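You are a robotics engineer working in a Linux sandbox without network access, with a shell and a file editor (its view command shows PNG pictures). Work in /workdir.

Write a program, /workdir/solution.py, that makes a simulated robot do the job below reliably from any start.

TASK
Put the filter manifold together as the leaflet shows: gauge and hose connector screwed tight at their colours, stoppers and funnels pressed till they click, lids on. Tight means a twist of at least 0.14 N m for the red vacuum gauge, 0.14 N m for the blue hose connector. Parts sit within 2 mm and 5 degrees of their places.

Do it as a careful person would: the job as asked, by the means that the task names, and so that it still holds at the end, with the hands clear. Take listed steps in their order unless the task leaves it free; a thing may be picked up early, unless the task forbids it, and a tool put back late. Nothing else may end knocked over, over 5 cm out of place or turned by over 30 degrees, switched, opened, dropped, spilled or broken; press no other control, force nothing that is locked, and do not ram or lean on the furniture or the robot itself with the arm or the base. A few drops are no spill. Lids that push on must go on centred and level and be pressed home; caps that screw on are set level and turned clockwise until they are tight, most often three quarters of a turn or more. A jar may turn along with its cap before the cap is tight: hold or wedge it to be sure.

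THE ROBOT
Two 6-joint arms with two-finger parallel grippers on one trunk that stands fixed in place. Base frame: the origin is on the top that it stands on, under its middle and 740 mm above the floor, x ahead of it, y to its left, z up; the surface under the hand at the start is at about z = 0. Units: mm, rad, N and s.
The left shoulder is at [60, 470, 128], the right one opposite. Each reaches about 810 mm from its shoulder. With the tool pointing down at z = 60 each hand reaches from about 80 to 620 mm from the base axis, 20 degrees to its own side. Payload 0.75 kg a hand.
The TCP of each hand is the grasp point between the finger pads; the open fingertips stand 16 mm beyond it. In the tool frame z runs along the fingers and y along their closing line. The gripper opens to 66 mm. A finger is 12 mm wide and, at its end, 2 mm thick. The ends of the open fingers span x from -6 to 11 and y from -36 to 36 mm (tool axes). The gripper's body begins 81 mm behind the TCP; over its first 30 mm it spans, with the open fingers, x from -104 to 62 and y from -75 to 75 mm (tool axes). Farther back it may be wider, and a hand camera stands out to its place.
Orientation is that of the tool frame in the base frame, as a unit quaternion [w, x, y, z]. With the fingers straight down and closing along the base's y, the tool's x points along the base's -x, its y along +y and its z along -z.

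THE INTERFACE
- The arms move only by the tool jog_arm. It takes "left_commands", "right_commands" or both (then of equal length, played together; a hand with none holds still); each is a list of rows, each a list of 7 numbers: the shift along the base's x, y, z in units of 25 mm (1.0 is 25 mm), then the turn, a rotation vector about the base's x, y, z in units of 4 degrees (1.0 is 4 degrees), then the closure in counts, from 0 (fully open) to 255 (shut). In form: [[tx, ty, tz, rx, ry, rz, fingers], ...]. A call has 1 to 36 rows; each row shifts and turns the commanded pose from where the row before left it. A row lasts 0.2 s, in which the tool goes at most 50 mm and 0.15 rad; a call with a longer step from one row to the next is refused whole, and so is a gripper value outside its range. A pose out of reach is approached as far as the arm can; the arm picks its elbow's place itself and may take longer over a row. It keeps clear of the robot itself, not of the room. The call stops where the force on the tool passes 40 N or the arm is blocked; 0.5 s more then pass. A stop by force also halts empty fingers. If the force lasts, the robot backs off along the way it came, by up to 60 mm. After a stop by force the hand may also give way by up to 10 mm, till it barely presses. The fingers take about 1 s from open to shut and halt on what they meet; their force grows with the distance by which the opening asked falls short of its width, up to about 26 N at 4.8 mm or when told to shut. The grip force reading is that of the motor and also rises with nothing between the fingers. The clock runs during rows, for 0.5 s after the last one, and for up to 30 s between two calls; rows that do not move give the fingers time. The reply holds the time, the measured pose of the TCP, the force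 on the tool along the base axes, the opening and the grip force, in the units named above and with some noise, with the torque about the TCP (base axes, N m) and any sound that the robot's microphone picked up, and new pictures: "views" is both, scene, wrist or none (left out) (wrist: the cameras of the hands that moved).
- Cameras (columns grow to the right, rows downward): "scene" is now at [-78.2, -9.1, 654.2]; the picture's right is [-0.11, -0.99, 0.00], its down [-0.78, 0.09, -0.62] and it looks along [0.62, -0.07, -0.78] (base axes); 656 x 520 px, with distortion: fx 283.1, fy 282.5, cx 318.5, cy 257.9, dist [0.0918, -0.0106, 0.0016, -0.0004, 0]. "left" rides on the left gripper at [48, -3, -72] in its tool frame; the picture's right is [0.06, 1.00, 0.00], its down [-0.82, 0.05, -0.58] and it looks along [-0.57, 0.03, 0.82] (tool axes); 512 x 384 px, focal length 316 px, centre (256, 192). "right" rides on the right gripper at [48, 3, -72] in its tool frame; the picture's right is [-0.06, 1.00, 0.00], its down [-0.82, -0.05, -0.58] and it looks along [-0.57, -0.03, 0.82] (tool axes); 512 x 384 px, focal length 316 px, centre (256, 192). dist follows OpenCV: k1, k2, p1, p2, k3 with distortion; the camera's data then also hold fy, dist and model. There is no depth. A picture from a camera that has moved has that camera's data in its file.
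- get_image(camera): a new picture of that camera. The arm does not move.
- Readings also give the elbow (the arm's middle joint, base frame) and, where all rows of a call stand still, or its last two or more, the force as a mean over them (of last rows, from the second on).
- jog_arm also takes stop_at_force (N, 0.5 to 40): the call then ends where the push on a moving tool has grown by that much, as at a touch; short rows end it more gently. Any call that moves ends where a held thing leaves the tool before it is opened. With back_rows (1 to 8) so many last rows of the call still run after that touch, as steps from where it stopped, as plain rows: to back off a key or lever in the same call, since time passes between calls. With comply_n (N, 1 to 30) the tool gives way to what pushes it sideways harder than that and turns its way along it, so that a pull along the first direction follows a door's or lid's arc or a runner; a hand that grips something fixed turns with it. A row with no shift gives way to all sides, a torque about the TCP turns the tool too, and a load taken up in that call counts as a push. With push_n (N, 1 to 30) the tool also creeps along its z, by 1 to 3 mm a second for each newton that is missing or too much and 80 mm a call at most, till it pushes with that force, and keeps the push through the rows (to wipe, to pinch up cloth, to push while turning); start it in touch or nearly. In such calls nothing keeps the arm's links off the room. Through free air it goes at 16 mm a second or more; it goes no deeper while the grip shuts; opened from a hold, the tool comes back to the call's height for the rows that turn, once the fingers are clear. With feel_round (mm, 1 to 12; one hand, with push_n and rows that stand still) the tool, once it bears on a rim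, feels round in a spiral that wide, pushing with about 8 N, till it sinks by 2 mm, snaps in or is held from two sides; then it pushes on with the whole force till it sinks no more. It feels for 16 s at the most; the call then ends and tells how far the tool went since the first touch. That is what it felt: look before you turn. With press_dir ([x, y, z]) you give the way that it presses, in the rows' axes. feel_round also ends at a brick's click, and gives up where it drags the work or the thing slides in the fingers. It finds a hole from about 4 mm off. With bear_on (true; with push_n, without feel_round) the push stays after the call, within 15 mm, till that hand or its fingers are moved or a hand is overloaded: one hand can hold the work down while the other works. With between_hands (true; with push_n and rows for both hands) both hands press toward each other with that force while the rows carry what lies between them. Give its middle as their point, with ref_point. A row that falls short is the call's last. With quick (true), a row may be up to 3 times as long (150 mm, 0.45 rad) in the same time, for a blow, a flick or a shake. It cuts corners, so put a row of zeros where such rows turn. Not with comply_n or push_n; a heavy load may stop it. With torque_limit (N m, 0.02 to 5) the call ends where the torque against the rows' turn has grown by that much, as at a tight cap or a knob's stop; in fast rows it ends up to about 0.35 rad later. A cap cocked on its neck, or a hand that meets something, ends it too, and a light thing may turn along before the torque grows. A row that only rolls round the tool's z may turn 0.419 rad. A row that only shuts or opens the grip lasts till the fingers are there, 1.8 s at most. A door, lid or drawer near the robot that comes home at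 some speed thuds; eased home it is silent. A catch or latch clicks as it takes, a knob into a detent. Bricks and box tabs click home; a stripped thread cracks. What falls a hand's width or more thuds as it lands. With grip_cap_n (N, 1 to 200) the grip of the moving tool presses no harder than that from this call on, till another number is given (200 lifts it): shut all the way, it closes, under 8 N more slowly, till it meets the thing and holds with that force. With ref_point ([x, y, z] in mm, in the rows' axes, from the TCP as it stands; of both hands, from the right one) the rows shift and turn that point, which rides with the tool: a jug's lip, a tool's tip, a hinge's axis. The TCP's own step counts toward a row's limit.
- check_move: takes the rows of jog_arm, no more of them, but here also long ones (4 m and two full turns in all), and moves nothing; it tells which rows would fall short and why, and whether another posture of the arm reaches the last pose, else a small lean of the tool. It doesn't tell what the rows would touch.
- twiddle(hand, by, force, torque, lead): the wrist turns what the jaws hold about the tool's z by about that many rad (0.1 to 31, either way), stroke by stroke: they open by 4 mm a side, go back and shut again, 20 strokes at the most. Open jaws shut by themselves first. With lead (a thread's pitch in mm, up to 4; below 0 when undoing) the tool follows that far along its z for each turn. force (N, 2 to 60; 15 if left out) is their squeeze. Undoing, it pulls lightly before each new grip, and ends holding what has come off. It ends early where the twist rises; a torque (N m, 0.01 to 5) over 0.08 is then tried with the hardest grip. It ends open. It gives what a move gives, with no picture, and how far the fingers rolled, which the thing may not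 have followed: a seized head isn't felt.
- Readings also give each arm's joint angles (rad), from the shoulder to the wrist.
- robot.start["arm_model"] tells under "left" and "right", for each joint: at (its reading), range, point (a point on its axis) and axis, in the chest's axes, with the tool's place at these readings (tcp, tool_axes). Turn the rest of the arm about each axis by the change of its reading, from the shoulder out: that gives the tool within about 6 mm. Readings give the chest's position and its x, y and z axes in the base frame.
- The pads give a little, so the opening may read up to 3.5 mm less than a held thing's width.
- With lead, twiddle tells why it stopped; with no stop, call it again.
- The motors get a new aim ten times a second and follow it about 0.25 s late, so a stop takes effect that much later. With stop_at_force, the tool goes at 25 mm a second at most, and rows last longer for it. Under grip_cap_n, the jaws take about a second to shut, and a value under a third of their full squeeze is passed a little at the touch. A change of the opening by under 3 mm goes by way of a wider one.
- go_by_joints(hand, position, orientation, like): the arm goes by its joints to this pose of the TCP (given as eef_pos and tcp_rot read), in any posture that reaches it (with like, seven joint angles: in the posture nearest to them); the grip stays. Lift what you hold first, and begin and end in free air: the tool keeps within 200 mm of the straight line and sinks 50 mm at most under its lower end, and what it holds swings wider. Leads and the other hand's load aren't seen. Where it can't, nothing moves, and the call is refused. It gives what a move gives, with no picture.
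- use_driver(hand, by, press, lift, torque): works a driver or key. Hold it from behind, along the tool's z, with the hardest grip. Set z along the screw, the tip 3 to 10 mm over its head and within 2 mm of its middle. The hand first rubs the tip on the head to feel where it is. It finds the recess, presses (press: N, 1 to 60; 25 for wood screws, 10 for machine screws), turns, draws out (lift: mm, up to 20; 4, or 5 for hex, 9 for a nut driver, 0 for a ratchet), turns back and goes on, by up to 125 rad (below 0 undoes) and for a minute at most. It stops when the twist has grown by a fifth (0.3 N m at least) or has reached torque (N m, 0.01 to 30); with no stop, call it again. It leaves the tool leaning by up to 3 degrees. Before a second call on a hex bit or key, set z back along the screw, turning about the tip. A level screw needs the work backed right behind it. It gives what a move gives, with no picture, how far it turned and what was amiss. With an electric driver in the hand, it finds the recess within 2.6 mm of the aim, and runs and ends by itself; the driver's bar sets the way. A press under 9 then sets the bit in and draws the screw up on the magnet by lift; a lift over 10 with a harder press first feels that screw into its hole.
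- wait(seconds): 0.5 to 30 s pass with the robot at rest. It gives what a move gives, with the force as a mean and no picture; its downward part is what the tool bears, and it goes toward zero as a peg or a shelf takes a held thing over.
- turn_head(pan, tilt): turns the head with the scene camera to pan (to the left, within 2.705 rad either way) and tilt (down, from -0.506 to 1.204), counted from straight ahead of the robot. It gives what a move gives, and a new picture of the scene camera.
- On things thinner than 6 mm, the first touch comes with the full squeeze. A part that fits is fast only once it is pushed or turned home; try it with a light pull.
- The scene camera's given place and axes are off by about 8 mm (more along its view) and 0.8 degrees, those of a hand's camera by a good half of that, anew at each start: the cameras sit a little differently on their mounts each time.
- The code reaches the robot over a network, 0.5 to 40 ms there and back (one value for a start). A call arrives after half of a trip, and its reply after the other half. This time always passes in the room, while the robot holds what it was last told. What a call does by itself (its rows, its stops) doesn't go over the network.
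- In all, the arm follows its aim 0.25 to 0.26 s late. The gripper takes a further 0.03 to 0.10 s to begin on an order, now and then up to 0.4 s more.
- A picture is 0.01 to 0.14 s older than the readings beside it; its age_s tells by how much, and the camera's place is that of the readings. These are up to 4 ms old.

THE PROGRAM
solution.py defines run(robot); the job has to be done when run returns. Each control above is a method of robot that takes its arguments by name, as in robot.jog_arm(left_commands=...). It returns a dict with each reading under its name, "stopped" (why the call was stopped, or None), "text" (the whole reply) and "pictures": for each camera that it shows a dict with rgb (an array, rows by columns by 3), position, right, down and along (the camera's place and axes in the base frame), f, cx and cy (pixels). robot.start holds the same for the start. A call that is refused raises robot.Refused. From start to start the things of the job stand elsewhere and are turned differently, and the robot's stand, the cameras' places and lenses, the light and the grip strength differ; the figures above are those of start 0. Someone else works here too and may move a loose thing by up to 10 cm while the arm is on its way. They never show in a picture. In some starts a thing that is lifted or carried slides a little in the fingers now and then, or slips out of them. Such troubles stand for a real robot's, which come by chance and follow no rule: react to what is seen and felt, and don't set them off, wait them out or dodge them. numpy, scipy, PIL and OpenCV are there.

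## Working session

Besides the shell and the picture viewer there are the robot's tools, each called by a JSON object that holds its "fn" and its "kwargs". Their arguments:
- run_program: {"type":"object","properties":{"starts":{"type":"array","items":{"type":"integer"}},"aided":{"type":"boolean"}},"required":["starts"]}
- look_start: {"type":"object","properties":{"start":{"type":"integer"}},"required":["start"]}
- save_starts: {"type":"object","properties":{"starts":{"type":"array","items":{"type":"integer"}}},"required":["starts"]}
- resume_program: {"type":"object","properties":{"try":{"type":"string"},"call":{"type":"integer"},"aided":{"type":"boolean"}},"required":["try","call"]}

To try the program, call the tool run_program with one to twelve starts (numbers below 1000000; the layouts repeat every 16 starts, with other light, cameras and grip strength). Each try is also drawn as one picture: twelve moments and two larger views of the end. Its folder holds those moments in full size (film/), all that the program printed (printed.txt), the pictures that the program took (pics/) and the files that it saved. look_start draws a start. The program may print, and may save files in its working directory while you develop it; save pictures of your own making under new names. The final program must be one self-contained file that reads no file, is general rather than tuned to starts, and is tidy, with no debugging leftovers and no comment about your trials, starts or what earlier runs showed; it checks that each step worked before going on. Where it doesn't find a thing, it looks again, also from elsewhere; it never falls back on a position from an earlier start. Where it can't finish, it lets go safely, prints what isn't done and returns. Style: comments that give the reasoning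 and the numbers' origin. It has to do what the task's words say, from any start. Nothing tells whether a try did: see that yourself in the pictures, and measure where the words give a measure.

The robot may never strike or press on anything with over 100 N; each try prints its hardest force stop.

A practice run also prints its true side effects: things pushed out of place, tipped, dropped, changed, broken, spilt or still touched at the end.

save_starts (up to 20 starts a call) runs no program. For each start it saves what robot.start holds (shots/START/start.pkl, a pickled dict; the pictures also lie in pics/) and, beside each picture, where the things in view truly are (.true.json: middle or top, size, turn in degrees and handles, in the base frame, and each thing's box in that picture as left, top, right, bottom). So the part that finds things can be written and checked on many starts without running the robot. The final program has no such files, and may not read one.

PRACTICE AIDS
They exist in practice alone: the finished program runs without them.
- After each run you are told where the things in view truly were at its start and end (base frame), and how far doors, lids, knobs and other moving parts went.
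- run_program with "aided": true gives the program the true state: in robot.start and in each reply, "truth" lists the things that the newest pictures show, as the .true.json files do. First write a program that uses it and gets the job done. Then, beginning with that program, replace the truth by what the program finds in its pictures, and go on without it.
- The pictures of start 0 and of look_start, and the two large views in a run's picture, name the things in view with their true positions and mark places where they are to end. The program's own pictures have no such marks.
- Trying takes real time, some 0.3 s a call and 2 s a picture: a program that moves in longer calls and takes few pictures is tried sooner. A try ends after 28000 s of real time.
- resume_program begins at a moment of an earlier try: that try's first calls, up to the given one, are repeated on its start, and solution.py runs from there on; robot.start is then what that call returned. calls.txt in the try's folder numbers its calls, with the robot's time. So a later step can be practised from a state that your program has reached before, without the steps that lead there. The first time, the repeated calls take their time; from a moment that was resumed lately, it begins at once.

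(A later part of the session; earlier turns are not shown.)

View /workdir/tmp/a.png

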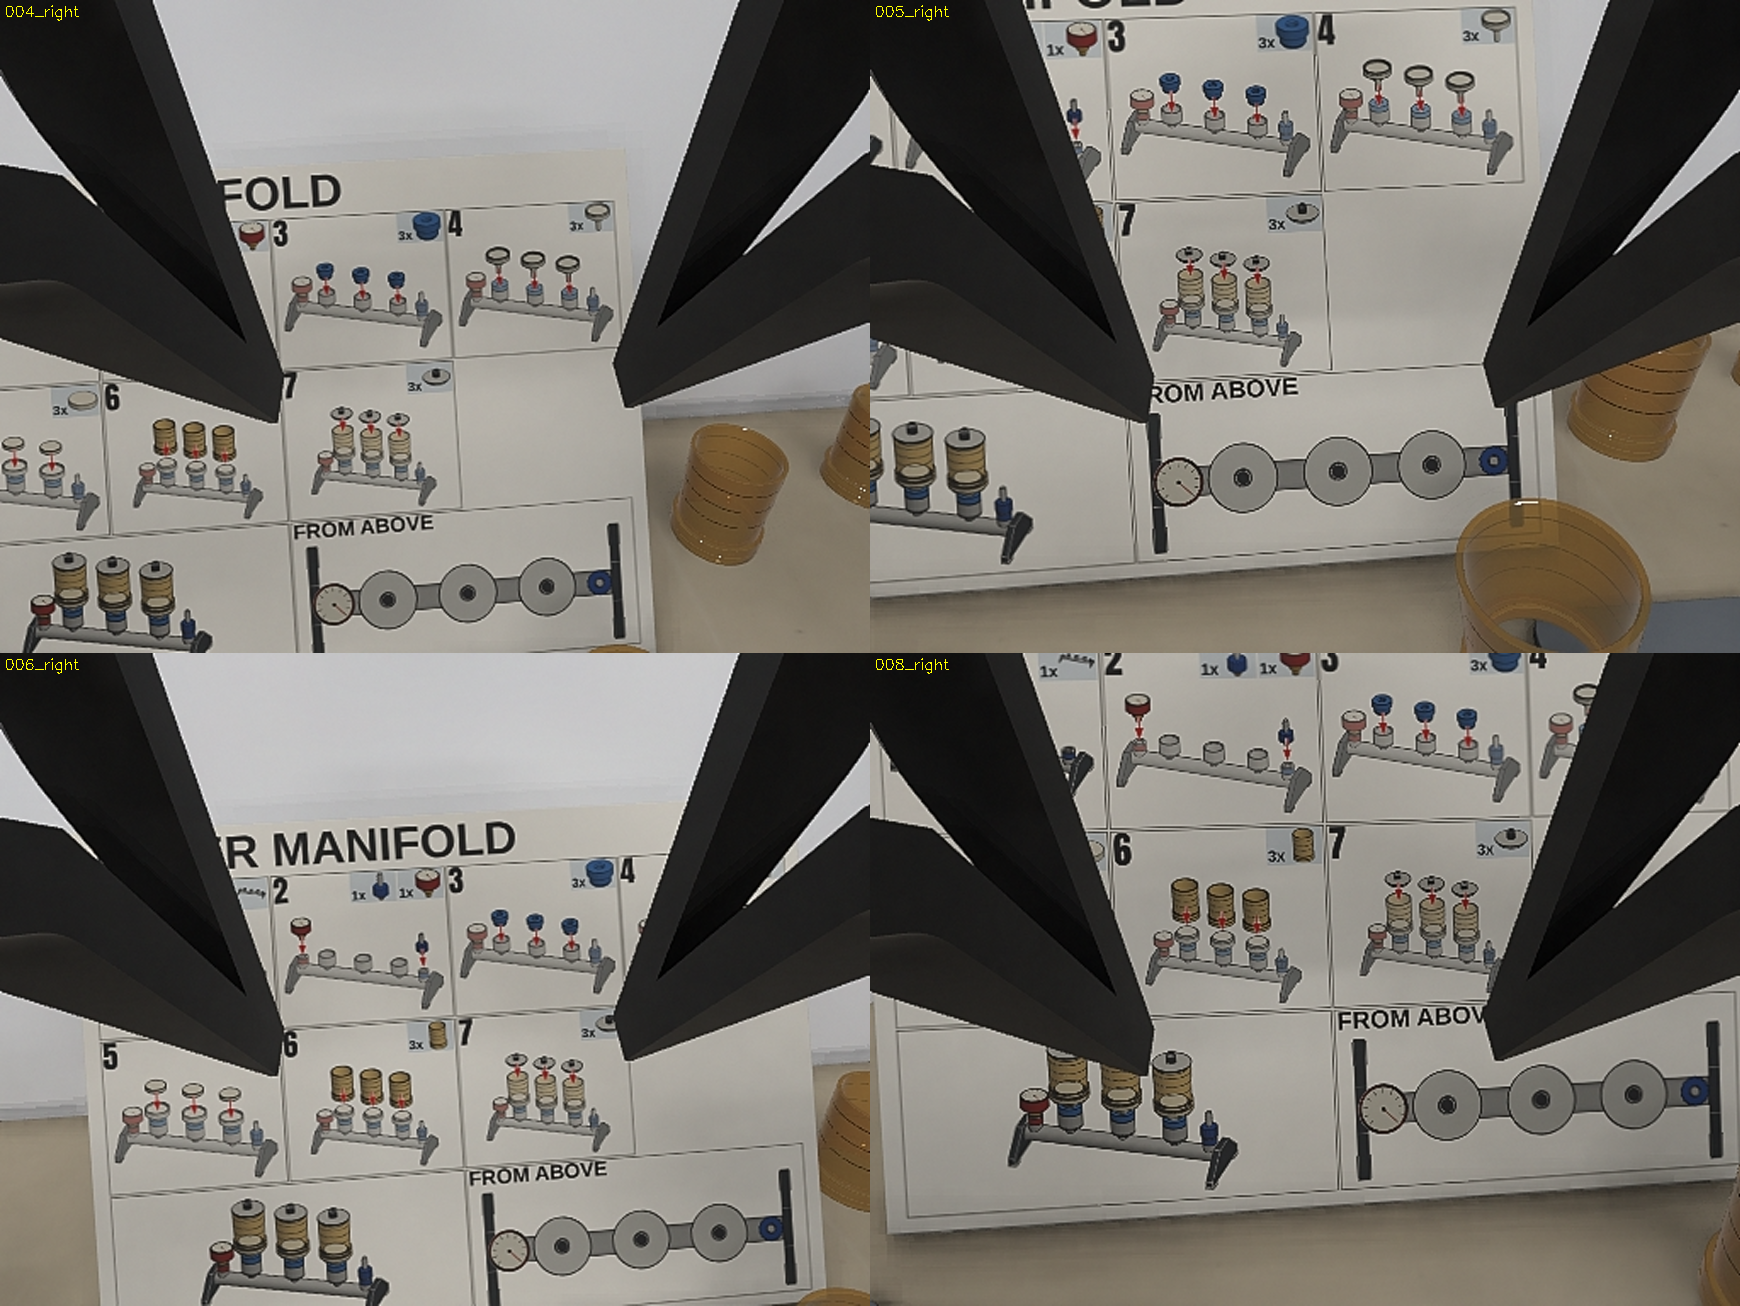

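```bash
cd /workdir; mkdir -p dev; pip list 2>/dev/null | head -30; which gcc g++ cc; free -g | head -2
cat > dev/kin.py <<'E'
import numpy as np
from scipy.spatial.transform import Rotation as Rot
np.set_printoptions(precision=2, suppress=True, linewidth=170)
def qR(q): return Rot.from_quat([q[1],q[2],q[3],q[0]]).as_matrix()
def Rq(R):
    x,y,z,w=Rot.from_matrix(R).as_quat(); return [w,x,y,z]
def exp(v): return Rot.from_rotvec(v).as_matrix()
def log(R): return Rot.from_matrix(R).as_rotvec()
def Rx(a): c,s=np.cos(a),np.sin(a); return np.array([[1,0,0],[0,c,-s],[0,s,c]])
def Ry(a): c,s=np.cos(a),np.sin(a); return np.array([[c,0,s],[0,1,0],[-s,0,c]])
def Rz(a): c,s=np.cos(a),np.sin(a); return np.array([[c,-s,0],[s,c,0],[0,0,1]])
L1,A1,L2,L3=305.94,0.1974,300.,199.7
SH={'left':np.array([60,470,128.]),'right':np.array([60,-470,128.])}
M=np.diag([1.,-1,1])
LO=np.array([-3.054,-1.815,0.035,-3.054,-1.832,-3.054]); HI=np.array([3.054,1.221,3.106,3.054,2.199,3.054])
def q6(r,h): return np.array(r[h+'_joint angles'])[[0,1,3,4,5,6]]
def fk(h,q,full=False):
    R0=Rz(q[0]); e=R0@Ry(q[1]+A1)@[0,0,L1]
    R2=R0@Ry(q[1]+q[2]); w=e+R2@[0,0,L2]
    R3=R2@Rz(q[3]); R4=R3@Ry(q[4]); R=R4@Rz(q[5]); p=w+R[:,2]*L3
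    ax=np.array([[0,0,1.],R0[:,1],R0[:,1],R2[:,2],R3[:,1],R[:,2]]); pt=np.array([[0,0,0],[0,0,0],e,w,w,w])
    if h=='left': p=M@p; R=M@R@M; ax=-ax@M; pt=pt@M
    p=p+SH[h]; pt=pt+SH[h]
    return (p,R,ax,pt) if full else (p,R)
def jac(h,q):
    p,R,ax,pt=fk(h,q,True)
    return np.vstack([np.cross(ax,p-pt).T,ax.T])
def ik(h,p,R):
    p=np.array(p,float)-SH[h]
    if h=='left': p=M@p; R=M@R@M
    w=p-R[:,2]*L3; d=np.linalg.norm(w)
    if d>L1+L2-2 or d<120: return None
    q0=np.arctan2(w[1],w[0]); a=np.arctan2(np.hypot(w[0],w[1]),w[2])
    b=np.arccos((L1**2+d*d-L2**2)/(2*L1*d)); g=np.arccos((L2**2+d*d-L1**2)/(2*L2*d))
    q1=a-b-A1; q2=a+g-q1
    W=(Rz(q0)@Ry(q1+q2)).T@R
    q=np.array([q0,q1,q2,np.arctan2(W[1,2],W[0,2]),np.arccos(np.clip(W[2,2],-1,1)),np.arctan2(W[2,1],-W[2,0])])
    return q if (q>LO).all() and (q<HI).all() else None
DOWN=np.diag([-1.,1,-1])
def toolR(az,tilt): return Rz(az)@Ry(-tilt)@DOWN
E
cat > dev/harness.py <<'E'
import pickle, time, numpy as np, cv2
from kin import *
class Logged:
    def __init__(s,robot):
        s.r=robot; s.start=robot.start; s.Refused=robot.Refused; s.f=open('log.pkl','wb'); s.n=0; s.tag=''
        s.dump('start',{},robot.start,0)
    def dump(s,name,kw,r,dt):
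        r=dict(r)
        if r.get('pictures'):
            r['pictures']={c:dict(p,rgb=cv2.imencode('.png',p['rgb'])[1]) for c,p in r['pictures'].items()}
        pickle.dump(dict(n=s.n,name=name,kw=kw,r=r,dt=dt,tag=s.tag),s.f); s.f.flush(); s.n+=1
    def __getattr__(s,name):
        def f(**kw):
            t=time.time(); r=getattr(s.r,name)(**kw); s.dump(name,kw,r,time.time()-t); return r
        return f
def load(path,pics=True):
    out=[]
    with open(path,'rb') as f:
        while True:
            try: e=pickle.load(f)
            except (EOFError,pickle.UnpicklingError): break
            if pics:
                for p in (e['r'].get('pictures') or {}).values(): p['rgb']=cv2.imdecode(p['rgb'],1)
            out.append(e)
    return out
E
python3 - <<'E'
import sys; sys.path.insert(0,'/workdir/dev')
from kin import *
import pickle
for s in range(0,16,3):
    d=pickle.load(open(f'/workdir/shots/{s}/start.pkl','rb'))
    for h in('left','right'):
        q=np.array(d['arm_model'][h]['at'])[[0,1,3,4,5,6]]
        p,R,ax,pt=fk(h,q,True)
        print(s,h,p,p-d[h+'_eef_pos'],np.degrees(log(R@qR(d[h+'_tcp_rot']).T)),np.abs(ik(h,p,R)-q).max()<1e-9,'elbow',d[h+'_elbow']-pt[2], np.abs(ax-np.array(d['arm_model'][h]['axis'])[[0,1,3,4,5,6]]).max().round(4))
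E
```

```text
               total        used        free      shared  buff/cache   available
Mem:               3           0           3           0           0           3
0 left [322.25 147.95 274.41] [ 0.25 -0.25  0.01] [-0.01  0.07 -0.03] True elbow [-1.75  0.67 -0.87] 0.0001
0 right [ 330.97 -127.51  276.77] [ 0.37  0.29 -0.23] [ 0.03  0.06 -0.02] True elbow [ 4.18  0.32 -1.36] 0.0001
3 left [311.86 168.09 238.69] [ 0.26 -0.11 -0.01] [0.07 0.04 0.01] True elbow [ 0.31  3.86 -0.05] 0.0001
3 right [ 326.36 -137.96  237.52] [ 0.16  0.44 -0.28] [-0.    0.04  0.07] True elbow [-1.51 -1.04 -0.21] 0.0001
6 left [357.46 218.05 239.42] [ 0.36 -0.45  0.12] [ 0.09  0.04 -0.01] True elbow [-1.28 -1.84  2.56] 0.0001
6 right [342.37 -91.34 237.92] [ 0.17  0.16 -0.18] [-0.    0.11 -0.  ] True elbow [-0.13  2.47  1.15] 0.0001
9 left [322.93 146.92 261.48] [ 0.43 -0.38 -0.22] [ 0.07 -0.05 -0.08] True elbow [-0.34  0.32  0.16] 0.0001
9 right [ 321.53 -150.26  281.32] [0.33 0.34 0.02] [-0.06  0.04  0.03] True elbow [-4.83 -0.57 -1.22] 0.0001
12 left [354.37 222.59 238.11] [ 0.27 -0.41 -0.29] [ 0.1   0.11 -0.02] True elbow [-1.61 -1.42  0.64] 0.0002
12 right [ 326.7  -137.69  236.94] [ 0.1   0.31 -0.06] [-0.04  0.15  0.  ] True elbow [-3.72  0.38  0.81] 0.0001
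15 left [341.95 241.66 258.77] [ 0.05 -0.44 -0.23] [0.11 0.05 0.01] True elbow [-0.35 -0.22 -0.77] 0.0002
15 right [286.07 -47.72 258.35] [ 0.07  0.18 -0.25] [0.01 0.1  0.04] True elbow [-0.34  0.26  1.5 ] 0.0001which: no gcc in (/usr/local/sbin:/usr/local/bin:/usr/sbin:/usr/bin:/sbin:/bin)
which: no g++ in (/usr/local/sbin:/usr/local/bin:/usr/sbin:/usr/bin:/sbin:/bin)
which: no cc in (/usr/local/sbin:/usr/local/bin:/usr/sbin:/usr/bin:/sbin:/bin)
```

```bash
cd /workdir; cat > dev/exp_util.py <<'E'
import numpy as np, time
from kin import *
from harness import Logged
rad=np.radians
CAM={'left':(np.array([48,-3,-72.]),np.array([-0.567,0.034,0.823])),'right':(np.array([48,3,-72.]),np.array([-0.567,-0.034,0.823]))}
class X:
    def __init__(s,robot):
        s.r=Logged(robot); s.last=robot.start
        s.cmd={h:[np.array(s.last[h+'_eef_pos']),qR(s.last[h+'_tcp_rot'])] for h in('left','right')}
        s.g={'left':0,'right':0}
    def sync(s,h,p,R):
        q=ik(h,p,R)
        s.last=s.r.go_by_joints(hand=h,position=list(map(float,p)),orientation=Rq(R),like=list(np.insert(q,2,0)))
        s.cmd[h]=[np.array(p,float),R]
    def path(s,h,pts,g=None,views='none',v=40,w=0.13,hold=0,**kw):
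        if g is not None: s.g[h]=g
        rows=[]
        for p,R in pts:
            p=np.array(p,float); R=s.cmd[h][1] if R is None else R
            d=p-s.cmd[h][0]; rv=log(R@s.cmd[h][1].T)
            n=int(max(1,np.ceil(np.linalg.norm(d)/v),np.ceil(np.linalg.norm(rv)/w)))
            rows+=[list(d/n/25)+list(np.degrees(rv)/n/4)+[s.g[h]]]*n
            s.cmd[h]=[p,R]
        rows+=[[0]*6+[s.g[h]]]*hold
        while rows:
            s.last=s.r.jog_arm(**{h+'_commands':rows[:36]},views=views if len(rows)<=36 else 'none',**kw); rows=rows[36:]
            if s.last['stopped']: print('STOP',s.last['stopped'])
        return s.last
    def go(s,h,p,R=None,**kw): return s.path(h,[(p,R)],**kw)
    def err(s,h):
        r=s.last
        return np.array(r[h+'_eef_pos'])-s.cmd[h][0],np.degrees(log(qR(r[h+'_tcp_rot'])@s.cmd[h][1].T))
    def view_pose(s,h,t,d,tilt,daz=0):
        t=np.array(t,float); az=np.arctan2(*(t-SH[h])[1::-1])+rad(daz)
        R=toolR(az,rad(tilt)); c,a=CAM[h]
        return t-R@(c+a*d),R
    def view(s,h,t,d,tilt,daz=0,via=None):
        p,R=s.view_pose(h,t,d,tilt,daz)
        if ik(h,p,R) is None: print('unreachable',h,t,d,tilt,daz); return
        pts=[(p,R)]
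        if via:
            c=s.cmd[h][0]; pts=[([c[0],c[1],max(via,c[2])],None),([p[0],p[1],max(via,p[2])],R),(p,R)]
        s.path(h,pts,views='wrist',hold=1)
        print(s.r.n-1,h,t,d,tilt,daz,*s.err(h))
E
cat > solution.py <<'E'
import sys; sys.path.insert(0,'/workdir/dev')
from exp_util import *
def run(robot):
    t0=time.time(); print('t0',t0)
    x=X(robot)
    T=robot.start['truth']
    man=[t for t in T if t['name']=='steel manifold'][0]; mc=np.array(man['centre']); yaw=rad(man['yaw']); u=np.array([np.cos(yaw),np.sin(yaw),0])
    key=tuple(mc[:2])
    x.sync('left',[300,330,250],toolR(-0.6,0)); x.sync('right',[300,-330,250],toolR(0.6,0))
    x.r.get_image(camera='scene')
    def around(h,t,d,views):
        for i,(tilt,daz) in enumerate(views): x.view(h,t,d,tilt,daz,via=170 if i==0 else None)
    def park(h): 
        c=x.cmd[h][0]; sg=1 if h=='left' else -1
        x.path(h,[([c[0],c[1],max(c[2],180)],None),([300,330*sg,250],toolR(-0.6*sg,0))])
    if key==(336,-79): # 0
        around('left',[196,26,35],150,[(-20,0),(0,0),(20,0),(35,0)])
        around('left',[144,130,15],150,[(-20,0),(0,0),(25,0)])
        around('left',[367,147,17],150,[(-20,0),(0,0),(25,0)])
        around('left',[519,387,17],170,[(-20,0),(0,0),(0,50)])
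        around('left',[334,40,65],160,[(-20,0),(0,0),(25,0),(10,50),(30,50)])
        park('left')
        around('right',[338,-190,65],170,[(-25,0),(0,0),(25,0),(10,-45),(30,-45)])
        around('right',[336,-79,55],260,[(-20,0),(0,0),(10,-45),(30,-55)])
        around('right',[406,-399,19],160,[(-20,0),(0,0),(20,0)])
    if key==(284,-82): # 11
        around('right',[175,-255,25],170,[(-20,0),(0,0),(20,0),(35,0),(35,40)])
        around('right',[250,-415,25],170,[(-20,0),(0,0),(0,50)])
        around('right',[284,-82,55],230,[(-20,0),(0,0),(10,-45),(30,-55)])
        park('right')
        around('left',[284,-82,55],230,[(-10,0),(10,0),(10,45),(30,55)])
        around('left',[201,149,19],150,[(-20,0),(0,0),(25,0)])
        around('left',[395,51,35],160,[(-20,0),(0,0),(20,0)])
    if key==(267,-24): # 2
        around('right',[386,-148,45],190,[(-20,0),(0,0),(20,0),(35,0)])
        around('right',[190,-310,20],170,[(-20,0),(0,0),(20,0),(20,40)])
        around('right',[267,-24,55],230,[(-20,0),(0,0),(20,20),(40,25)])
        around('right',[127,-12,60],170,[(-20,0),(0,0),(20,0),(40,0)])
        park('right')
        around('left',[267,-24,55],230,[(-20,0),(0,0),(20,-20),(40,-25)])
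    if key==(336,-61): # 7
        around('right',[200,-250,20],170,[(-20,0),(0,0),(20,0),(20,40),(20,-40)])
        around('right',[240,-440,25],170,[(-20,0),(0,0),(0,50)])
        around('right',[336,-61,55],230,[(-20,0),(0,0),(20,20),(40,25)])
        park('right')
        around('left',[336,-61,55],230,[(-10,0),(10,0),(20,-20),(40,-25)])
    print('t1',time.time(),time.time()-t0,x.last['clock'])
E
```

```text
(no output)
```

{"fn": "run_program", "kwargs": {"starts": [0,11,2,7], "aided": true}}

```text
start 0: the program ran to its end; ended at 68 s after 34 calls; force stops 0; side effects: none; picture: runs/004_start0/film.png
truly, at the start (base frame, mm): steel manifold middle [336.0, -79.0, 38.0], turned -89.0 degrees; filter base middle [519.0, 387.0, 16.0], turned 92.0 degrees; glass frit middle [367.0, 323.0, 17.0], turned -90.0 degrees; funnel lid middle [367.0, -307.0, 19.0], turned -90.0 degrees; filter base middle [505.0, 199.0, 25.0], turned -52.0 degrees; glass frit middle [367.0, 235.0, 17.0], turned -90.0 degrees; funnel lid middle [406.0, -399.0, 19.0], turned 123.0 degrees; filter base middle [196.0, 26.0, 25.0], turned -180.0 degrees; glass frit middle [367.0, 147.0, 17.0], turned -90.0 degrees; funnel lid middle [367.0, -483.0, 19.0], turned -90.0 degrees; blue stopper middle [301.0, 378.0, 15.0], turned -84.0 degrees; filter funnel middle [465.0, -251.0, 43.0], turned 51.0 degrees; blue stopper middle [236.0, 238.0, 16.0], turned 36.0 degrees; filter funnel middle [613.0, -375.0, 39.0], turned -40.0 degrees; blue stopper middle [144.0, 130.0, 13.0], turned -47.0 degrees; filter funnel middle [647.0, -515.0, 39.0], turned -58.0 degrees
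truly, at the end (base frame, mm): steel manifold middle [336.0, -79.0, 38.0], turned -89.0 degrees; filter base middle [519.0, 387.0, 16.0], turned 92.0 degrees; glass frit middle [367.0, 323.0, 17.0], turned -90.0 degrees; funnel lid middle [367.0, -307.0, 19.0], turned -90.0 degrees; filter base middle [505.0, 199.0, 25.0], turned -52.0 degrees; glass frit middle [367.0, 235.0, 17.0], turned -90.0 degrees; funnel lid middle [406.0, -399.0, 19.0], turned 123.0 degrees; filter base middle [196.0, 26.0, 25.0], turned -180.0 degrees; glass frit middle [367.0, 147.0, 17.0], turned -90.0 degrees; funnel lid middle [367.0, -483.0, 19.0], turned -90.0 degrees; blue stopper middle [301.0, 378.0, 15.0], turned -84.0 degrees; filter funnel middle [465.0, -251.0, 43.0], turned 51.0 degrees; blue stopper middle [236.0, 238.0, 16.0], turned 36.0 degrees; filter funnel middle [613.0, -375.0, 39.0], turned -40.0 degrees; blue stopper middle [144.0, 130.0, 13.0], turned -47.0 degrees; filter funnel middle [647.0, -515.0, 39.0], turned -58.0 degrees
t0 1797964220.2272382
4 left [196, 26, 35] 150 -20 0 [-2.05  0.95 -1.72] [ 0.26 -0.03  0.21]
5 left [196, 26, 35] 150 0 0 [ -1.54   2.59 -17.65] [2.2  0.66 0.06]
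6 left [196, 26, 35] 150 20 0 [ -1.84   3.1  -13.48] [2.17 0.97 0.2 ]
7 left [196, 26, 35] 150 35 0 [ -0.86   3.68 -12.49] [1.88 0.75 0.4 ]
8 left [144, 130, 15] 150 -20 0 [ 1.47 -0.91 -0.62] [0.27 0.07 0.4 ]
9 left [144, 130, 15] 150 0 0 [  0.43   2.24 -10.45] [1.75 0.38 0.34]
10 left [144, 130, 15] 150 25 0 [ 0.71  2.9  -5.77] [1.58 0.49 0.21]
11 left [367, 147, 17] 150 -20 0 [-0.92 -0.83 -1.12] [ 0.14  0.26 -0.2 ]
12 left [367, 147, 17] 150 0 0 [ -2.35   1.99 -16.05] [ 1.75  1.74 -0.21]
13 left [367, 147, 17] 150 25 0 [ -2.16   1.35 -13.27] [ 1.64  1.55 -0.19]
14 left [519, 387, 17] 170 -20 0 [ 2.08 -0.82 -2.16] [-0.07  0.37 -0.22]
15 left [519, 387, 17] 170 0 0 [ -1.49   0.73 -17.31] [ 0.33  2.39 -0.08]
16 left [519, 387, 17] 170 0 50 [-2.07  2.78 -6.31] [0.16 0.91 0.13]
17 left [334, 40, 65] 160 -20 0 [ -1.24   0.17 -14.89] [1.5  0.83 0.33]
18 left [334, 40, 65] 160 0 0 [ -0.59   0.58 -20.48] [2.11 1.46 0.11]
19 left [334, 40, 65] 160 25 0 [ -0.38   2.39 -16.93] [2.07 1.4  0.22]
20 left [334, 40, 65] 160 10 50 [-1.    3.68 -6.26] [ 0.94  0.39 -0.26]
21 left [334, 40, 65] 160 30 50 [ -1.22   1.5  -19.92] [2.4  1.19 0.16]
23 right [338, -190, 65] 170 -25 0 [ 0.85 -0.8  -1.3 ] [-0.04  0.14 -0.03]
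24 right [338, -190, 65] 170 0 0 [-1.13 -1.32 -9.71] [-1.3   1.32 -0.03]
25 right [338, -190, 65] 170 25 0 [-1.61 -1.37 -6.8 ] [-1.17  1.26 -0.02]
26 right [338, -190, 65] 170 10 -45 [-2.34 -4.47 -4.28] [-0.83  0.48  0.07]
27 right [338, -190, 65] 170 30 -45 [-0.63 -1.81 -8.72] [-1.42  0.67 -0.23]
28 right [336, -79, 55] 260 -20 0 [-1.56 -0.32 -6.62] [-0.85  0.31 -0.15]
29 right [336, -79, 55] 260 0 0 [  0.8    1.06 -12.78] [-1.61  1.1  -0.11]
30 right [336, -79, 55] 260 10 -45 [-2.13 -5.03 -6.16] [-1.02  0.59 -0.08]
31 right [336, -79, 55] 260 30 -55 [-0.63 -1.84 -2.85] [-0.35  0.46 -0.23]
32 right [406, -399, 19] 160 -20 0 [-0.88  1.38 -1.69] [ 0.26  0.16 -0.11]
33 right [406, -399, 19] 160 0 0 [-2.66 -0.5  -8.38] [-0.29  1.7  -0.  ]
34 right [406, -399, 19] 160 20 0 [-2.79 -1.52 -5.47] [-0.33  1.23  0.14]
t1 1797964318.2412634 98.01402568817139 67.6

start 11: the program ran to its end; ended at 45 s after 23 calls; force stops 0; side effects: none; picture: runs/004_start11/film.png
truly, at the start (base frame, mm): steel manifold middle [284.0, -82.0, 38.0], turned -91.0 degrees; filter base middle [424.0, 304.0, 31.0], turned 5.0 degrees; glass frit middle [317.0, 323.0, 17.0], turned -90.0 degrees; funnel lid middle [317.0, -307.0, 19.0], turned -90.0 degrees; filter base middle [511.0, 260.0, 25.0], turned -67.0 degrees; glass frit middle [317.0, 235.0, 17.0], turned -90.0 degrees; funnel lid middle [317.0, -395.0, 19.0], turned -90.0 degrees; filter base middle [395.0, 51.0, 25.0], turned 75.0 degrees; glass frit middle [317.0, 147.0, 17.0], turned -90.0 degrees; funnel lid middle [311.0, -519.0, 19.0], turned -152.0 degrees; blue stopper middle [258.0, 338.0, 19.0], turned 56.0 degrees; filter funnel middle [417.0, -253.0, 44.0], turned 141.0 degrees; blue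 stopper middle [227.0, 274.0, 19.0], turned -136.0 degrees; filter funnel middle [405.0, -395.0, 45.0], turned -90.0 degrees; blue stopper middle [201.0, 149.0, 19.0], turned -17.0 degrees; filter funnel middle [406.0, -498.0, 45.0], turned 144.0 degrees
truly, at the end (base frame, mm): steel manifold middle [284.0, -82.0, 38.0], turned -91.0 degrees; filter base middle [424.0, 304.0, 31.0], turned 5.0 degrees; glass frit middle [317.0, 323.0, 17.0], turned -90.0 degrees; funnel lid middle [317.0, -307.0, 19.0], turned -90.0 degrees; glass frit middle [317.0, 235.0, 17.0], turned -90.0 degrees; funnel lid middle [317.0, -395.0, 19.0], turned -90.0 degrees; filter base middle [395.0, 51.0, 25.0], turned 75.0 degrees; glass frit middle [317.0, 147.0, 17.0], turned -90.0 degrees; funnel lid middle [311.0, -519.0, 19.0], turned -152.0 degrees; blue stopper middle [258.0, 338.0, 19.0], turned 56.0 degrees; filter funnel middle [417.0, -253.0, 44.0], turned 141.0 degrees; blue stopper middle [227.0, 274.0, 19.0], turned -136.0 degrees; filter funnel middle [405.0, -395.0, 45.0], turned -90.0 degrees; blue stopper middle [201.0, 149.0, 19.0], turned -17.0 degrees; filter funnel middle [406.0, -498.0, 45.0], turned 144.0 degrees; red vacuum gauge middle [116.0, -258.0, 21.0], turned 107.0 degrees
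t0 1797964223.1968775
4 right [175, -255, 25] 170 -20 0 [ 1.34 -0.5  -0.06] [-0.08 -0.04 -0.02]
5 right [175, -255, 25] 170 0 0 [-0.03 -1.24 -4.01] [-1.16  0.37  0.15]
6 right [175, -255, 25] 170 20 0 [-0.85 -1.53 -1.86] [-0.77  0.46  0.28]
unreachable right [175, -255, 25] 170 35 0
7 right [175, -255, 25] 170 35 40 [-16.43   2.98   1.23] [-4.16  0.76 -9.95]
8 right [250, -415, 25] 170 -20 0 [-13.36   4.52   6.14] [-7.92  1.51 -6.49]
9 right [250, -415, 25] 170 0 0 [-14.15   4.88   3.09] [-5.66  3.14 -8.67]
10 right [250, -415, 25] 170 0 50 [-14.49   5.13   3.09] [-5.62 -1.88 -8.85]
11 right [284, -82, 55] 230 -20 0 [-11.86   2.91  -0.7 ] [-7.6  -4.63 -6.69]
12 right [284, -82, 55] 230 0 0 [-12.02   4.66  -6.79] [-7.13 -1.2  -8.96]
13 right [284, -82, 55] 230 10 -45 [-12.59   1.52  -0.8 ] [-4.95  3.06 -9.51]
14 right [284, -82, 55] 230 30 -55 [-12.46   5.63   3.23] [ -0.45   4.08 -10.17]
unreachable left [284, -82, 55] 230 -10 0
16 left [284, -82, 55] 230 10 0 [-1.16  7.14 -5.8 ] [1.13 0.54 0.24]
17 left [284, -82, 55] 230 10 45 [ 0.39  2.61 -8.  ] [ 1.08  0.41 -0.29]
18 left [284, -82, 55] 230 30 55 [-0.5  -0.76 -3.87] [0.62 0.32 0.11]
19 left [201, 149, 19] 150 -20 0 [ 1.55 -2.02  0.78] [ 0.08 -0.14  0.2 ]
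20 left [201, 149, 19] 150 0 0 [ 0.72  1.42 -8.75] [1.8  0.87 0.27]
21 left [201, 149, 19] 150 25 0 [ 0.17  3.29 -5.87] [1.61 0.59 0.39]
unreachable left [395, 51, 35] 160 -20 0
22 left [395, 51, 35] 160 0 0 [-3.82  4.66 -7.98] [ 0.45  0.67 -0.24]
23 left [395, 51, 35] 160 20 0 [  0.52   4.33 -19.87] [ 2.11  1.36 -0.07]
t1 1797964292.9660833 69.7692060470581 44.5

start 2: the program ran to its end; ended at 40 s after 23 calls; force stops 0; side effects: none; picture: runs/004_start2/film.png
truly, at the start (base frame, mm): steel manifold middle [267.0, -24.0, 38.0], turned 175.0 degrees; filter base middle [419.0, 336.0, 31.0], turned 29.0 degrees; glass frit middle [319.0, 373.0, 17.0], turned -92.0 degrees; funnel lid middle [317.0, -257.0, 19.0], turned -90.0 degrees; filter base middle [526.0, 252.0, 25.0], turned -171.0 degrees; glass frit middle [316.0, 286.0, 17.0], turned -92.0 degrees; funnel lid middle [317.0, -345.0, 19.0], turned -90.0 degrees; filter base middle [373.0, 96.0, 25.0], turned -98.0 degrees; glass frit middle [314.0, 198.0, 17.0], turned -92.0 degrees; funnel lid middle [320.0, -462.0, 19.0], turned -90.0 degrees; blue stopper middle [186.0, 383.0, 16.0], turned 25.0 degrees; filter funnel middle [386.0, -148.0, 39.0], turned -96.0 degrees; blue stopper middle [117.0, 254.0, 13.0], turned 101.0 degrees; filter funnel middle [458.0, -342.0, 43.0], turned -7.0 degrees; blue stopper middle [227.0, 222.0, 19.0], turned -15.0 degrees; filter funnel middle [405.0, -433.0, 45.0], turned -90.0 degrees
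truly, at the end (base frame, mm): steel manifold middle [267.0, -24.0, 38.0], turned 175.0 degrees; filter base middle [419.0, 336.0, 31.0], turned 29.0 degrees; glass frit middle [319.0, 373.0, 17.0], turned -92.0 degrees; funnel lid middle [317.0, -257.0, 19.0], turned -90.0 degrees; filter base middle [526.0, 252.0, 25.0], turned -171.0 degrees; glass frit middle [316.0, 286.0, 17.0], turned -92.0 degrees; funnel lid middle [317.0, -345.0, 19.0], turned -90.0 degrees; filter base middle [373.0, 96.0, 25.0], turned -98.0 degrees; glass frit middle [314.0, 198.0, 17.0], turned -92.0 degrees; funnel lid middle [320.0, -462.0, 19.0], turned -90.0 degrees; blue stopper middle [186.0, 383.0, 16.0], turned 25.0 degrees; filter funnel middle [434.0, -174.0, 39.0], turned -95.0 degrees; blue stopper middle [117.0, 254.0, 13.0], turned 101.0 degrees; filter funnel middle [458.0, -342.0, 43.0], turned -7.0 degrees; blue stopper middle [227.0, 222.0, 19.0], turned -15.0 degrees; filter funnel middle [405.0, -433.0, 45.0], turned -90.0 degrees
t0 1797964222.3814714
4 right [386, -148, 45] 190 -20 0 [-1.67  1.   -0.51] [ 0.02  0.18 -0.14]
5 right [386, -148, 45] 190 0 0 [ -2.17  -0.39 -14.27] [-1.61  1.82 -0.09]
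6 right [386, -148, 45] 190 20 0 [ -1.61  -0.74 -10.95] [-1.5   1.6  -0.13]
7 right [386, -148, 45] 190 35 0 [ -1.83  -0.57 -10.55] [-1.45  1.49  0.09]
8 right [190, -310, 20] 170 -20 0 [2.29 0.41 2.04] [-0.05 -0.27 -0.02]
9 right [190, -310, 20] 170 0 0 [ 0.37  0.3  -0.51] [-0.91  0.58  0.02]
10 right [190, -310, 20] 170 20 0 [-0.12 -0.94 -1.26] [-0.88  0.59 -0.03]
11 right [190, -310, 20] 170 20 40 [-28.31   9.93  -1.56] [  0.42   0.31 -23.3 ]
12 right [267, -24, 55] 230 -20 0 [-26.01  13.53  -7.8 ] [ -6.94 -12.98 -17.37]
13 right [267, -24, 55] 230 0 0 [-25.13  12.72 -16.79] [ -5.6   -6.45 -21.4 ]
14 right [267, -24, 55] 230 20 20 [-26.16  10.31 -14.23] [ -2.16   0.51 -22.95]
15 right [267, -24, 55] 230 40 25 [-27.03  11.23 -10.78] [ -1.57   8.66 -21.51]
16 right [127, -12, 60] 170 -20 0 [-25.83  11.91  -0.16] [ -2.38 -14.76 -17.62]
17 right [127, -12, 60] 170 0 0 [-26.64  10.18 -17.41] [ -4.01  -7.89 -21.72]
18 right [127, -12, 60] 170 20 0 [-24.61   9.97 -14.86] [ -2.31  -0.4  -22.93]
19 right [127, -12, 60] 170 40 0 [-23.27  10.77 -12.32] [ -0.83   7.28 -22.15]
unreachable left [267, -24, 55] 230 -20 0
21 left [267, -24, 55] 230 0 0 [-1.31  2.16 -5.49] [0.67 0.38 0.52]
22 left [267, -24, 55] 230 20 -20 [ -1.88   0.21 -12.13] [2.07 1.21 0.1 ]
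23 left [267, -24, 55] 230 40 -25 [-3.06 -0.   -7.28] [ 1.02  0.91 -0.4 ]
t1 1797964285.9137068 63.532235622406006 40.0

start 7: the program ran to its end; ended at 35 s after 19 calls; force stops 0; side effects: none; picture: runs/004_start7/film.png
truly, at the start (base frame, mm): steel manifold middle [336.0, -61.0, 38.0], turned 18.0 degrees; filter base middle [620.0, 266.0, 25.0], turned -43.0 degrees; glass frit middle [367.0, 373.0, 17.0], turned -90.0 degrees; funnel lid middle [367.0, -257.0, 19.0], turned -90.0 degrees; filter base middle [465.0, 412.0, 31.0], turned -127.0 degrees; glass frit middle [367.0, 285.0, 17.0], turned -90.0 degrees; funnel lid middle [367.0, -345.0, 19.0], turned -90.0 degrees; filter base middle [292.0, 370.0, 31.0], turned 78.0 degrees; glass frit middle [367.0, 197.0, 17.0], turned -90.0 degrees; funnel lid middle [367.0, -433.0, 19.0], turned -90.0 degrees; blue stopper middle [199.0, 404.0, 13.0], turned 99.0 degrees; filter funnel middle [449.0, -217.0, 45.0], turned 8.0 degrees; blue stopper middle [166.0, 274.0, 13.0], turned 143.0 degrees; filter funnel middle [512.0, -346.0, 43.0], turned 125.0 degrees; blue stopper middle [258.0, 222.0, 19.0], turned -56.0 degrees; filter funnel middle [475.0, -475.0, 43.0], turned -92.0 degrees
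truly, at the end (base frame, mm): steel manifold middle [336.0, -61.0, 38.0], turned 18.0 degrees; filter base middle [620.0, 266.0, 25.0], turned -43.0 degrees; glass frit middle [367.0, 373.0, 17.0], turned -90.0 degrees; funnel lid middle [367.0, -257.0, 19.0], turned -90.0 degrees; glass frit middle [367.0, 285.0, 17.0], turned -90.0 degrees; funnel lid middle [367.0, -345.0, 19.0], turned -90.0 degrees; filter base middle [292.0, 370.0, 31.0], turned 78.0 degrees; glass frit middle [367.0, 197.0, 17.0], turned -90.0 degrees; funnel lid middle [367.0, -433.0, 19.0], turned -90.0 degrees; blue stopper middle [199.0, 404.0, 13.0], turned 99.0 degrees; filter funnel middle [449.0, -217.0, 45.0], turned 8.0 degrees; blue stopper middle [166.0, 274.0, 13.0], turned 143.0 degrees; filter funnel middle [512.0, -346.0, 43.0], turned 125.0 degrees; blue stopper middle [258.0, 222.0, 19.0], turned -56.0 degrees; filter funnel middle [475.0, -475.0, 43.0], turned -92.0 degrees; red vacuum gauge middle [217.0, -238.0, 21.0], turned 91.0 degrees
t0 1797964223.321398
4 right [200, -250, 20] 170 -20 0 [3.69 1.07 1.64] [ 0.13 -0.1  -0.03]
5 right [200, -250, 20] 170 0 0 [ 0.92 -0.67 -3.71] [-1.21  0.77 -0.3 ]
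6 right [200, -250, 20] 170 20 0 [ 0.43 -1.53 -3.96] [-0.82  0.65 -0.07]
7 right [200, -250, 20] 170 20 40 [-3.05 -1.03 -3.26] [-0.5   0.16  0.25]
8 right [200, -250, 20] 170 20 -40 [ 0.05 -3.76 -4.26] [-0.43  0.25 -0.08]
9 right [240, -440, 25] 170 -20 0 [2.4  0.71 0.74] [ 0.03 -0.01 -0.04]
10 right [240, -440, 25] 170 0 0 [ 1.89  0.81 -3.11] [-0.09  1.03  0.29]
11 right [240, -440, 25] 170 0 50 [-4.42  0.57 -4.01] [ 0.11  0.72 -0.13]
12 right [336, -61, 55] 230 -20 0 [ 0.77 -1.06 -6.9 ] [-0.83  0.42 -0.08]
13 right [336, -61, 55] 230 0 0 [  0.49   0.92 -16.59] [-1.72  1.29 -0.29]
14 right [336, -61, 55] 230 20 20 [ -1.46   2.89 -12.83] [-1.64  1.3   0.34]
15 right [336, -61, 55] 230 40 25 [-1.04  1.76 -4.98] [-0.54  0.84  0.41]
unreachable left [336, -61, 55] 230 -10 0
17 left [336, -61, 55] 230 10 0 [-1.6   4.14 -9.  ] [1.17 0.58 0.2 ]
18 left [336, -61, 55] 230 20 -20 [ -1.25   0.57 -18.93] [2.16 1.13 0.02]
19 left [336, -61, 55] 230 40 -25 [ -3.53  -1.29 -14.88] [ 1.74  1.61 -0.28]
t1 1797964278.7692049 55.44780707359314 35.3
```

```bash
cd /workdir; cat > dev/show.py <<'E'
import sys, cv2, numpy as np
sys.path.insert(0,'/workdir/dev')
from harness import load
# show.py out cols scale crop(x0,y0,x1,y1|-) run:n[,n..][:cam] ...   wrist pictures are turned by 180 deg
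out,cols,sc,crop=sys.argv[1],int(sys.argv[2]),float(sys.argv[3]),sys.argv[4]
ims=[]
for a in sys.argv[5:]:
    a=a.split(':'); L=load(f'/workdir/runs/{a[0]}/log.pkl',pics=False); ns=[]
    for t in a[1].split(','):
        if '-' in t: i,j=t.split('-'); ns+=range(int(i),int(j)+1)
        else: ns.append(int(t))
    for e in L:
        if e['n'] in ns:
            for c,p in (e['r'].get('pictures') or {}).items():
                if len(a)>2 and c!=a[2]: continue
                im=cv2.imdecode(p['rgb'],1)[...,::-1]
                if c!='scene': im=im[::-1,::-1]
                if crop!='-': x0,y0,x1,y1=map(int,crop.split(',')); im=im[y0:y1,x0:x1]
                im=cv2.resize(np.ascontiguousarray(im),None,fx=sc,fy=sc,interpolation=cv2.INTER_CUBIC if sc>1 else cv2.INTER_AREA)
                if ims and im.shape!=ims[0].shape: im=cv2.resize(im,ims[0].shape[1::-1],interpolation=cv2.INTER_AREA)
                cv2.putText(im,f"{a[0][4:]}:{e['n']}{c[0]} {e['tag'][:28]}",(3,13),0,0.42,(0,255,255),1); ims.append(im)
while len(ims)%cols: ims.append(np.zeros_like(ims[0]))
cv2.imwrite(out,np.vstack([np.hstack(ims[i:i+cols]) for i in range(0,len(ims),cols)]))
E
python3 dev/show.py tmp/a.png 4 1.7 136,80,376,300 004_start0:4-15
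```

```text
(no output)
```

View /workdir/tmp/a.png

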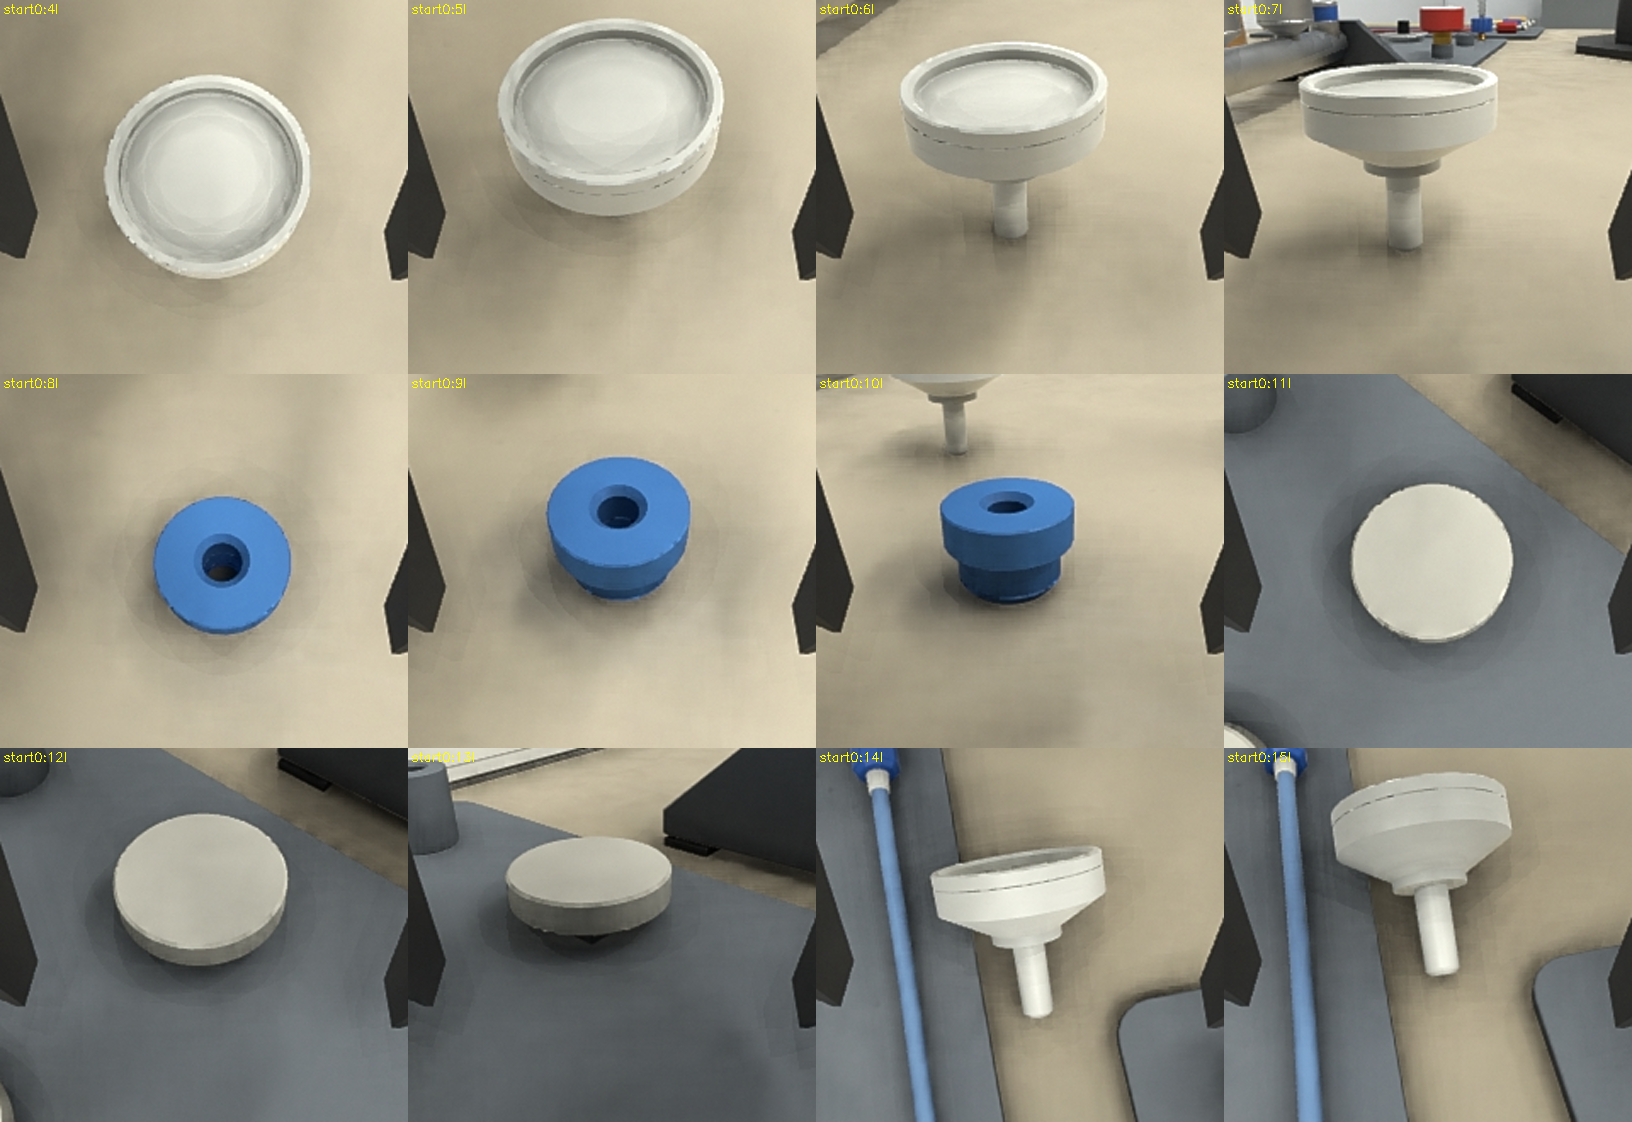

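```bash
cd /workdir; python3 dev/show.py tmp/a.png 3 1.25 0,30,512,330 004_start0:17,18,19,21,24,25,27,28,31; python3 dev/show.py tmp/b.png 4 1.7 136,80,376,320 004_start0:32,34 004_start2:4-7,8,10 004_start7:4,7,8,11
```

```text
(no output)
```

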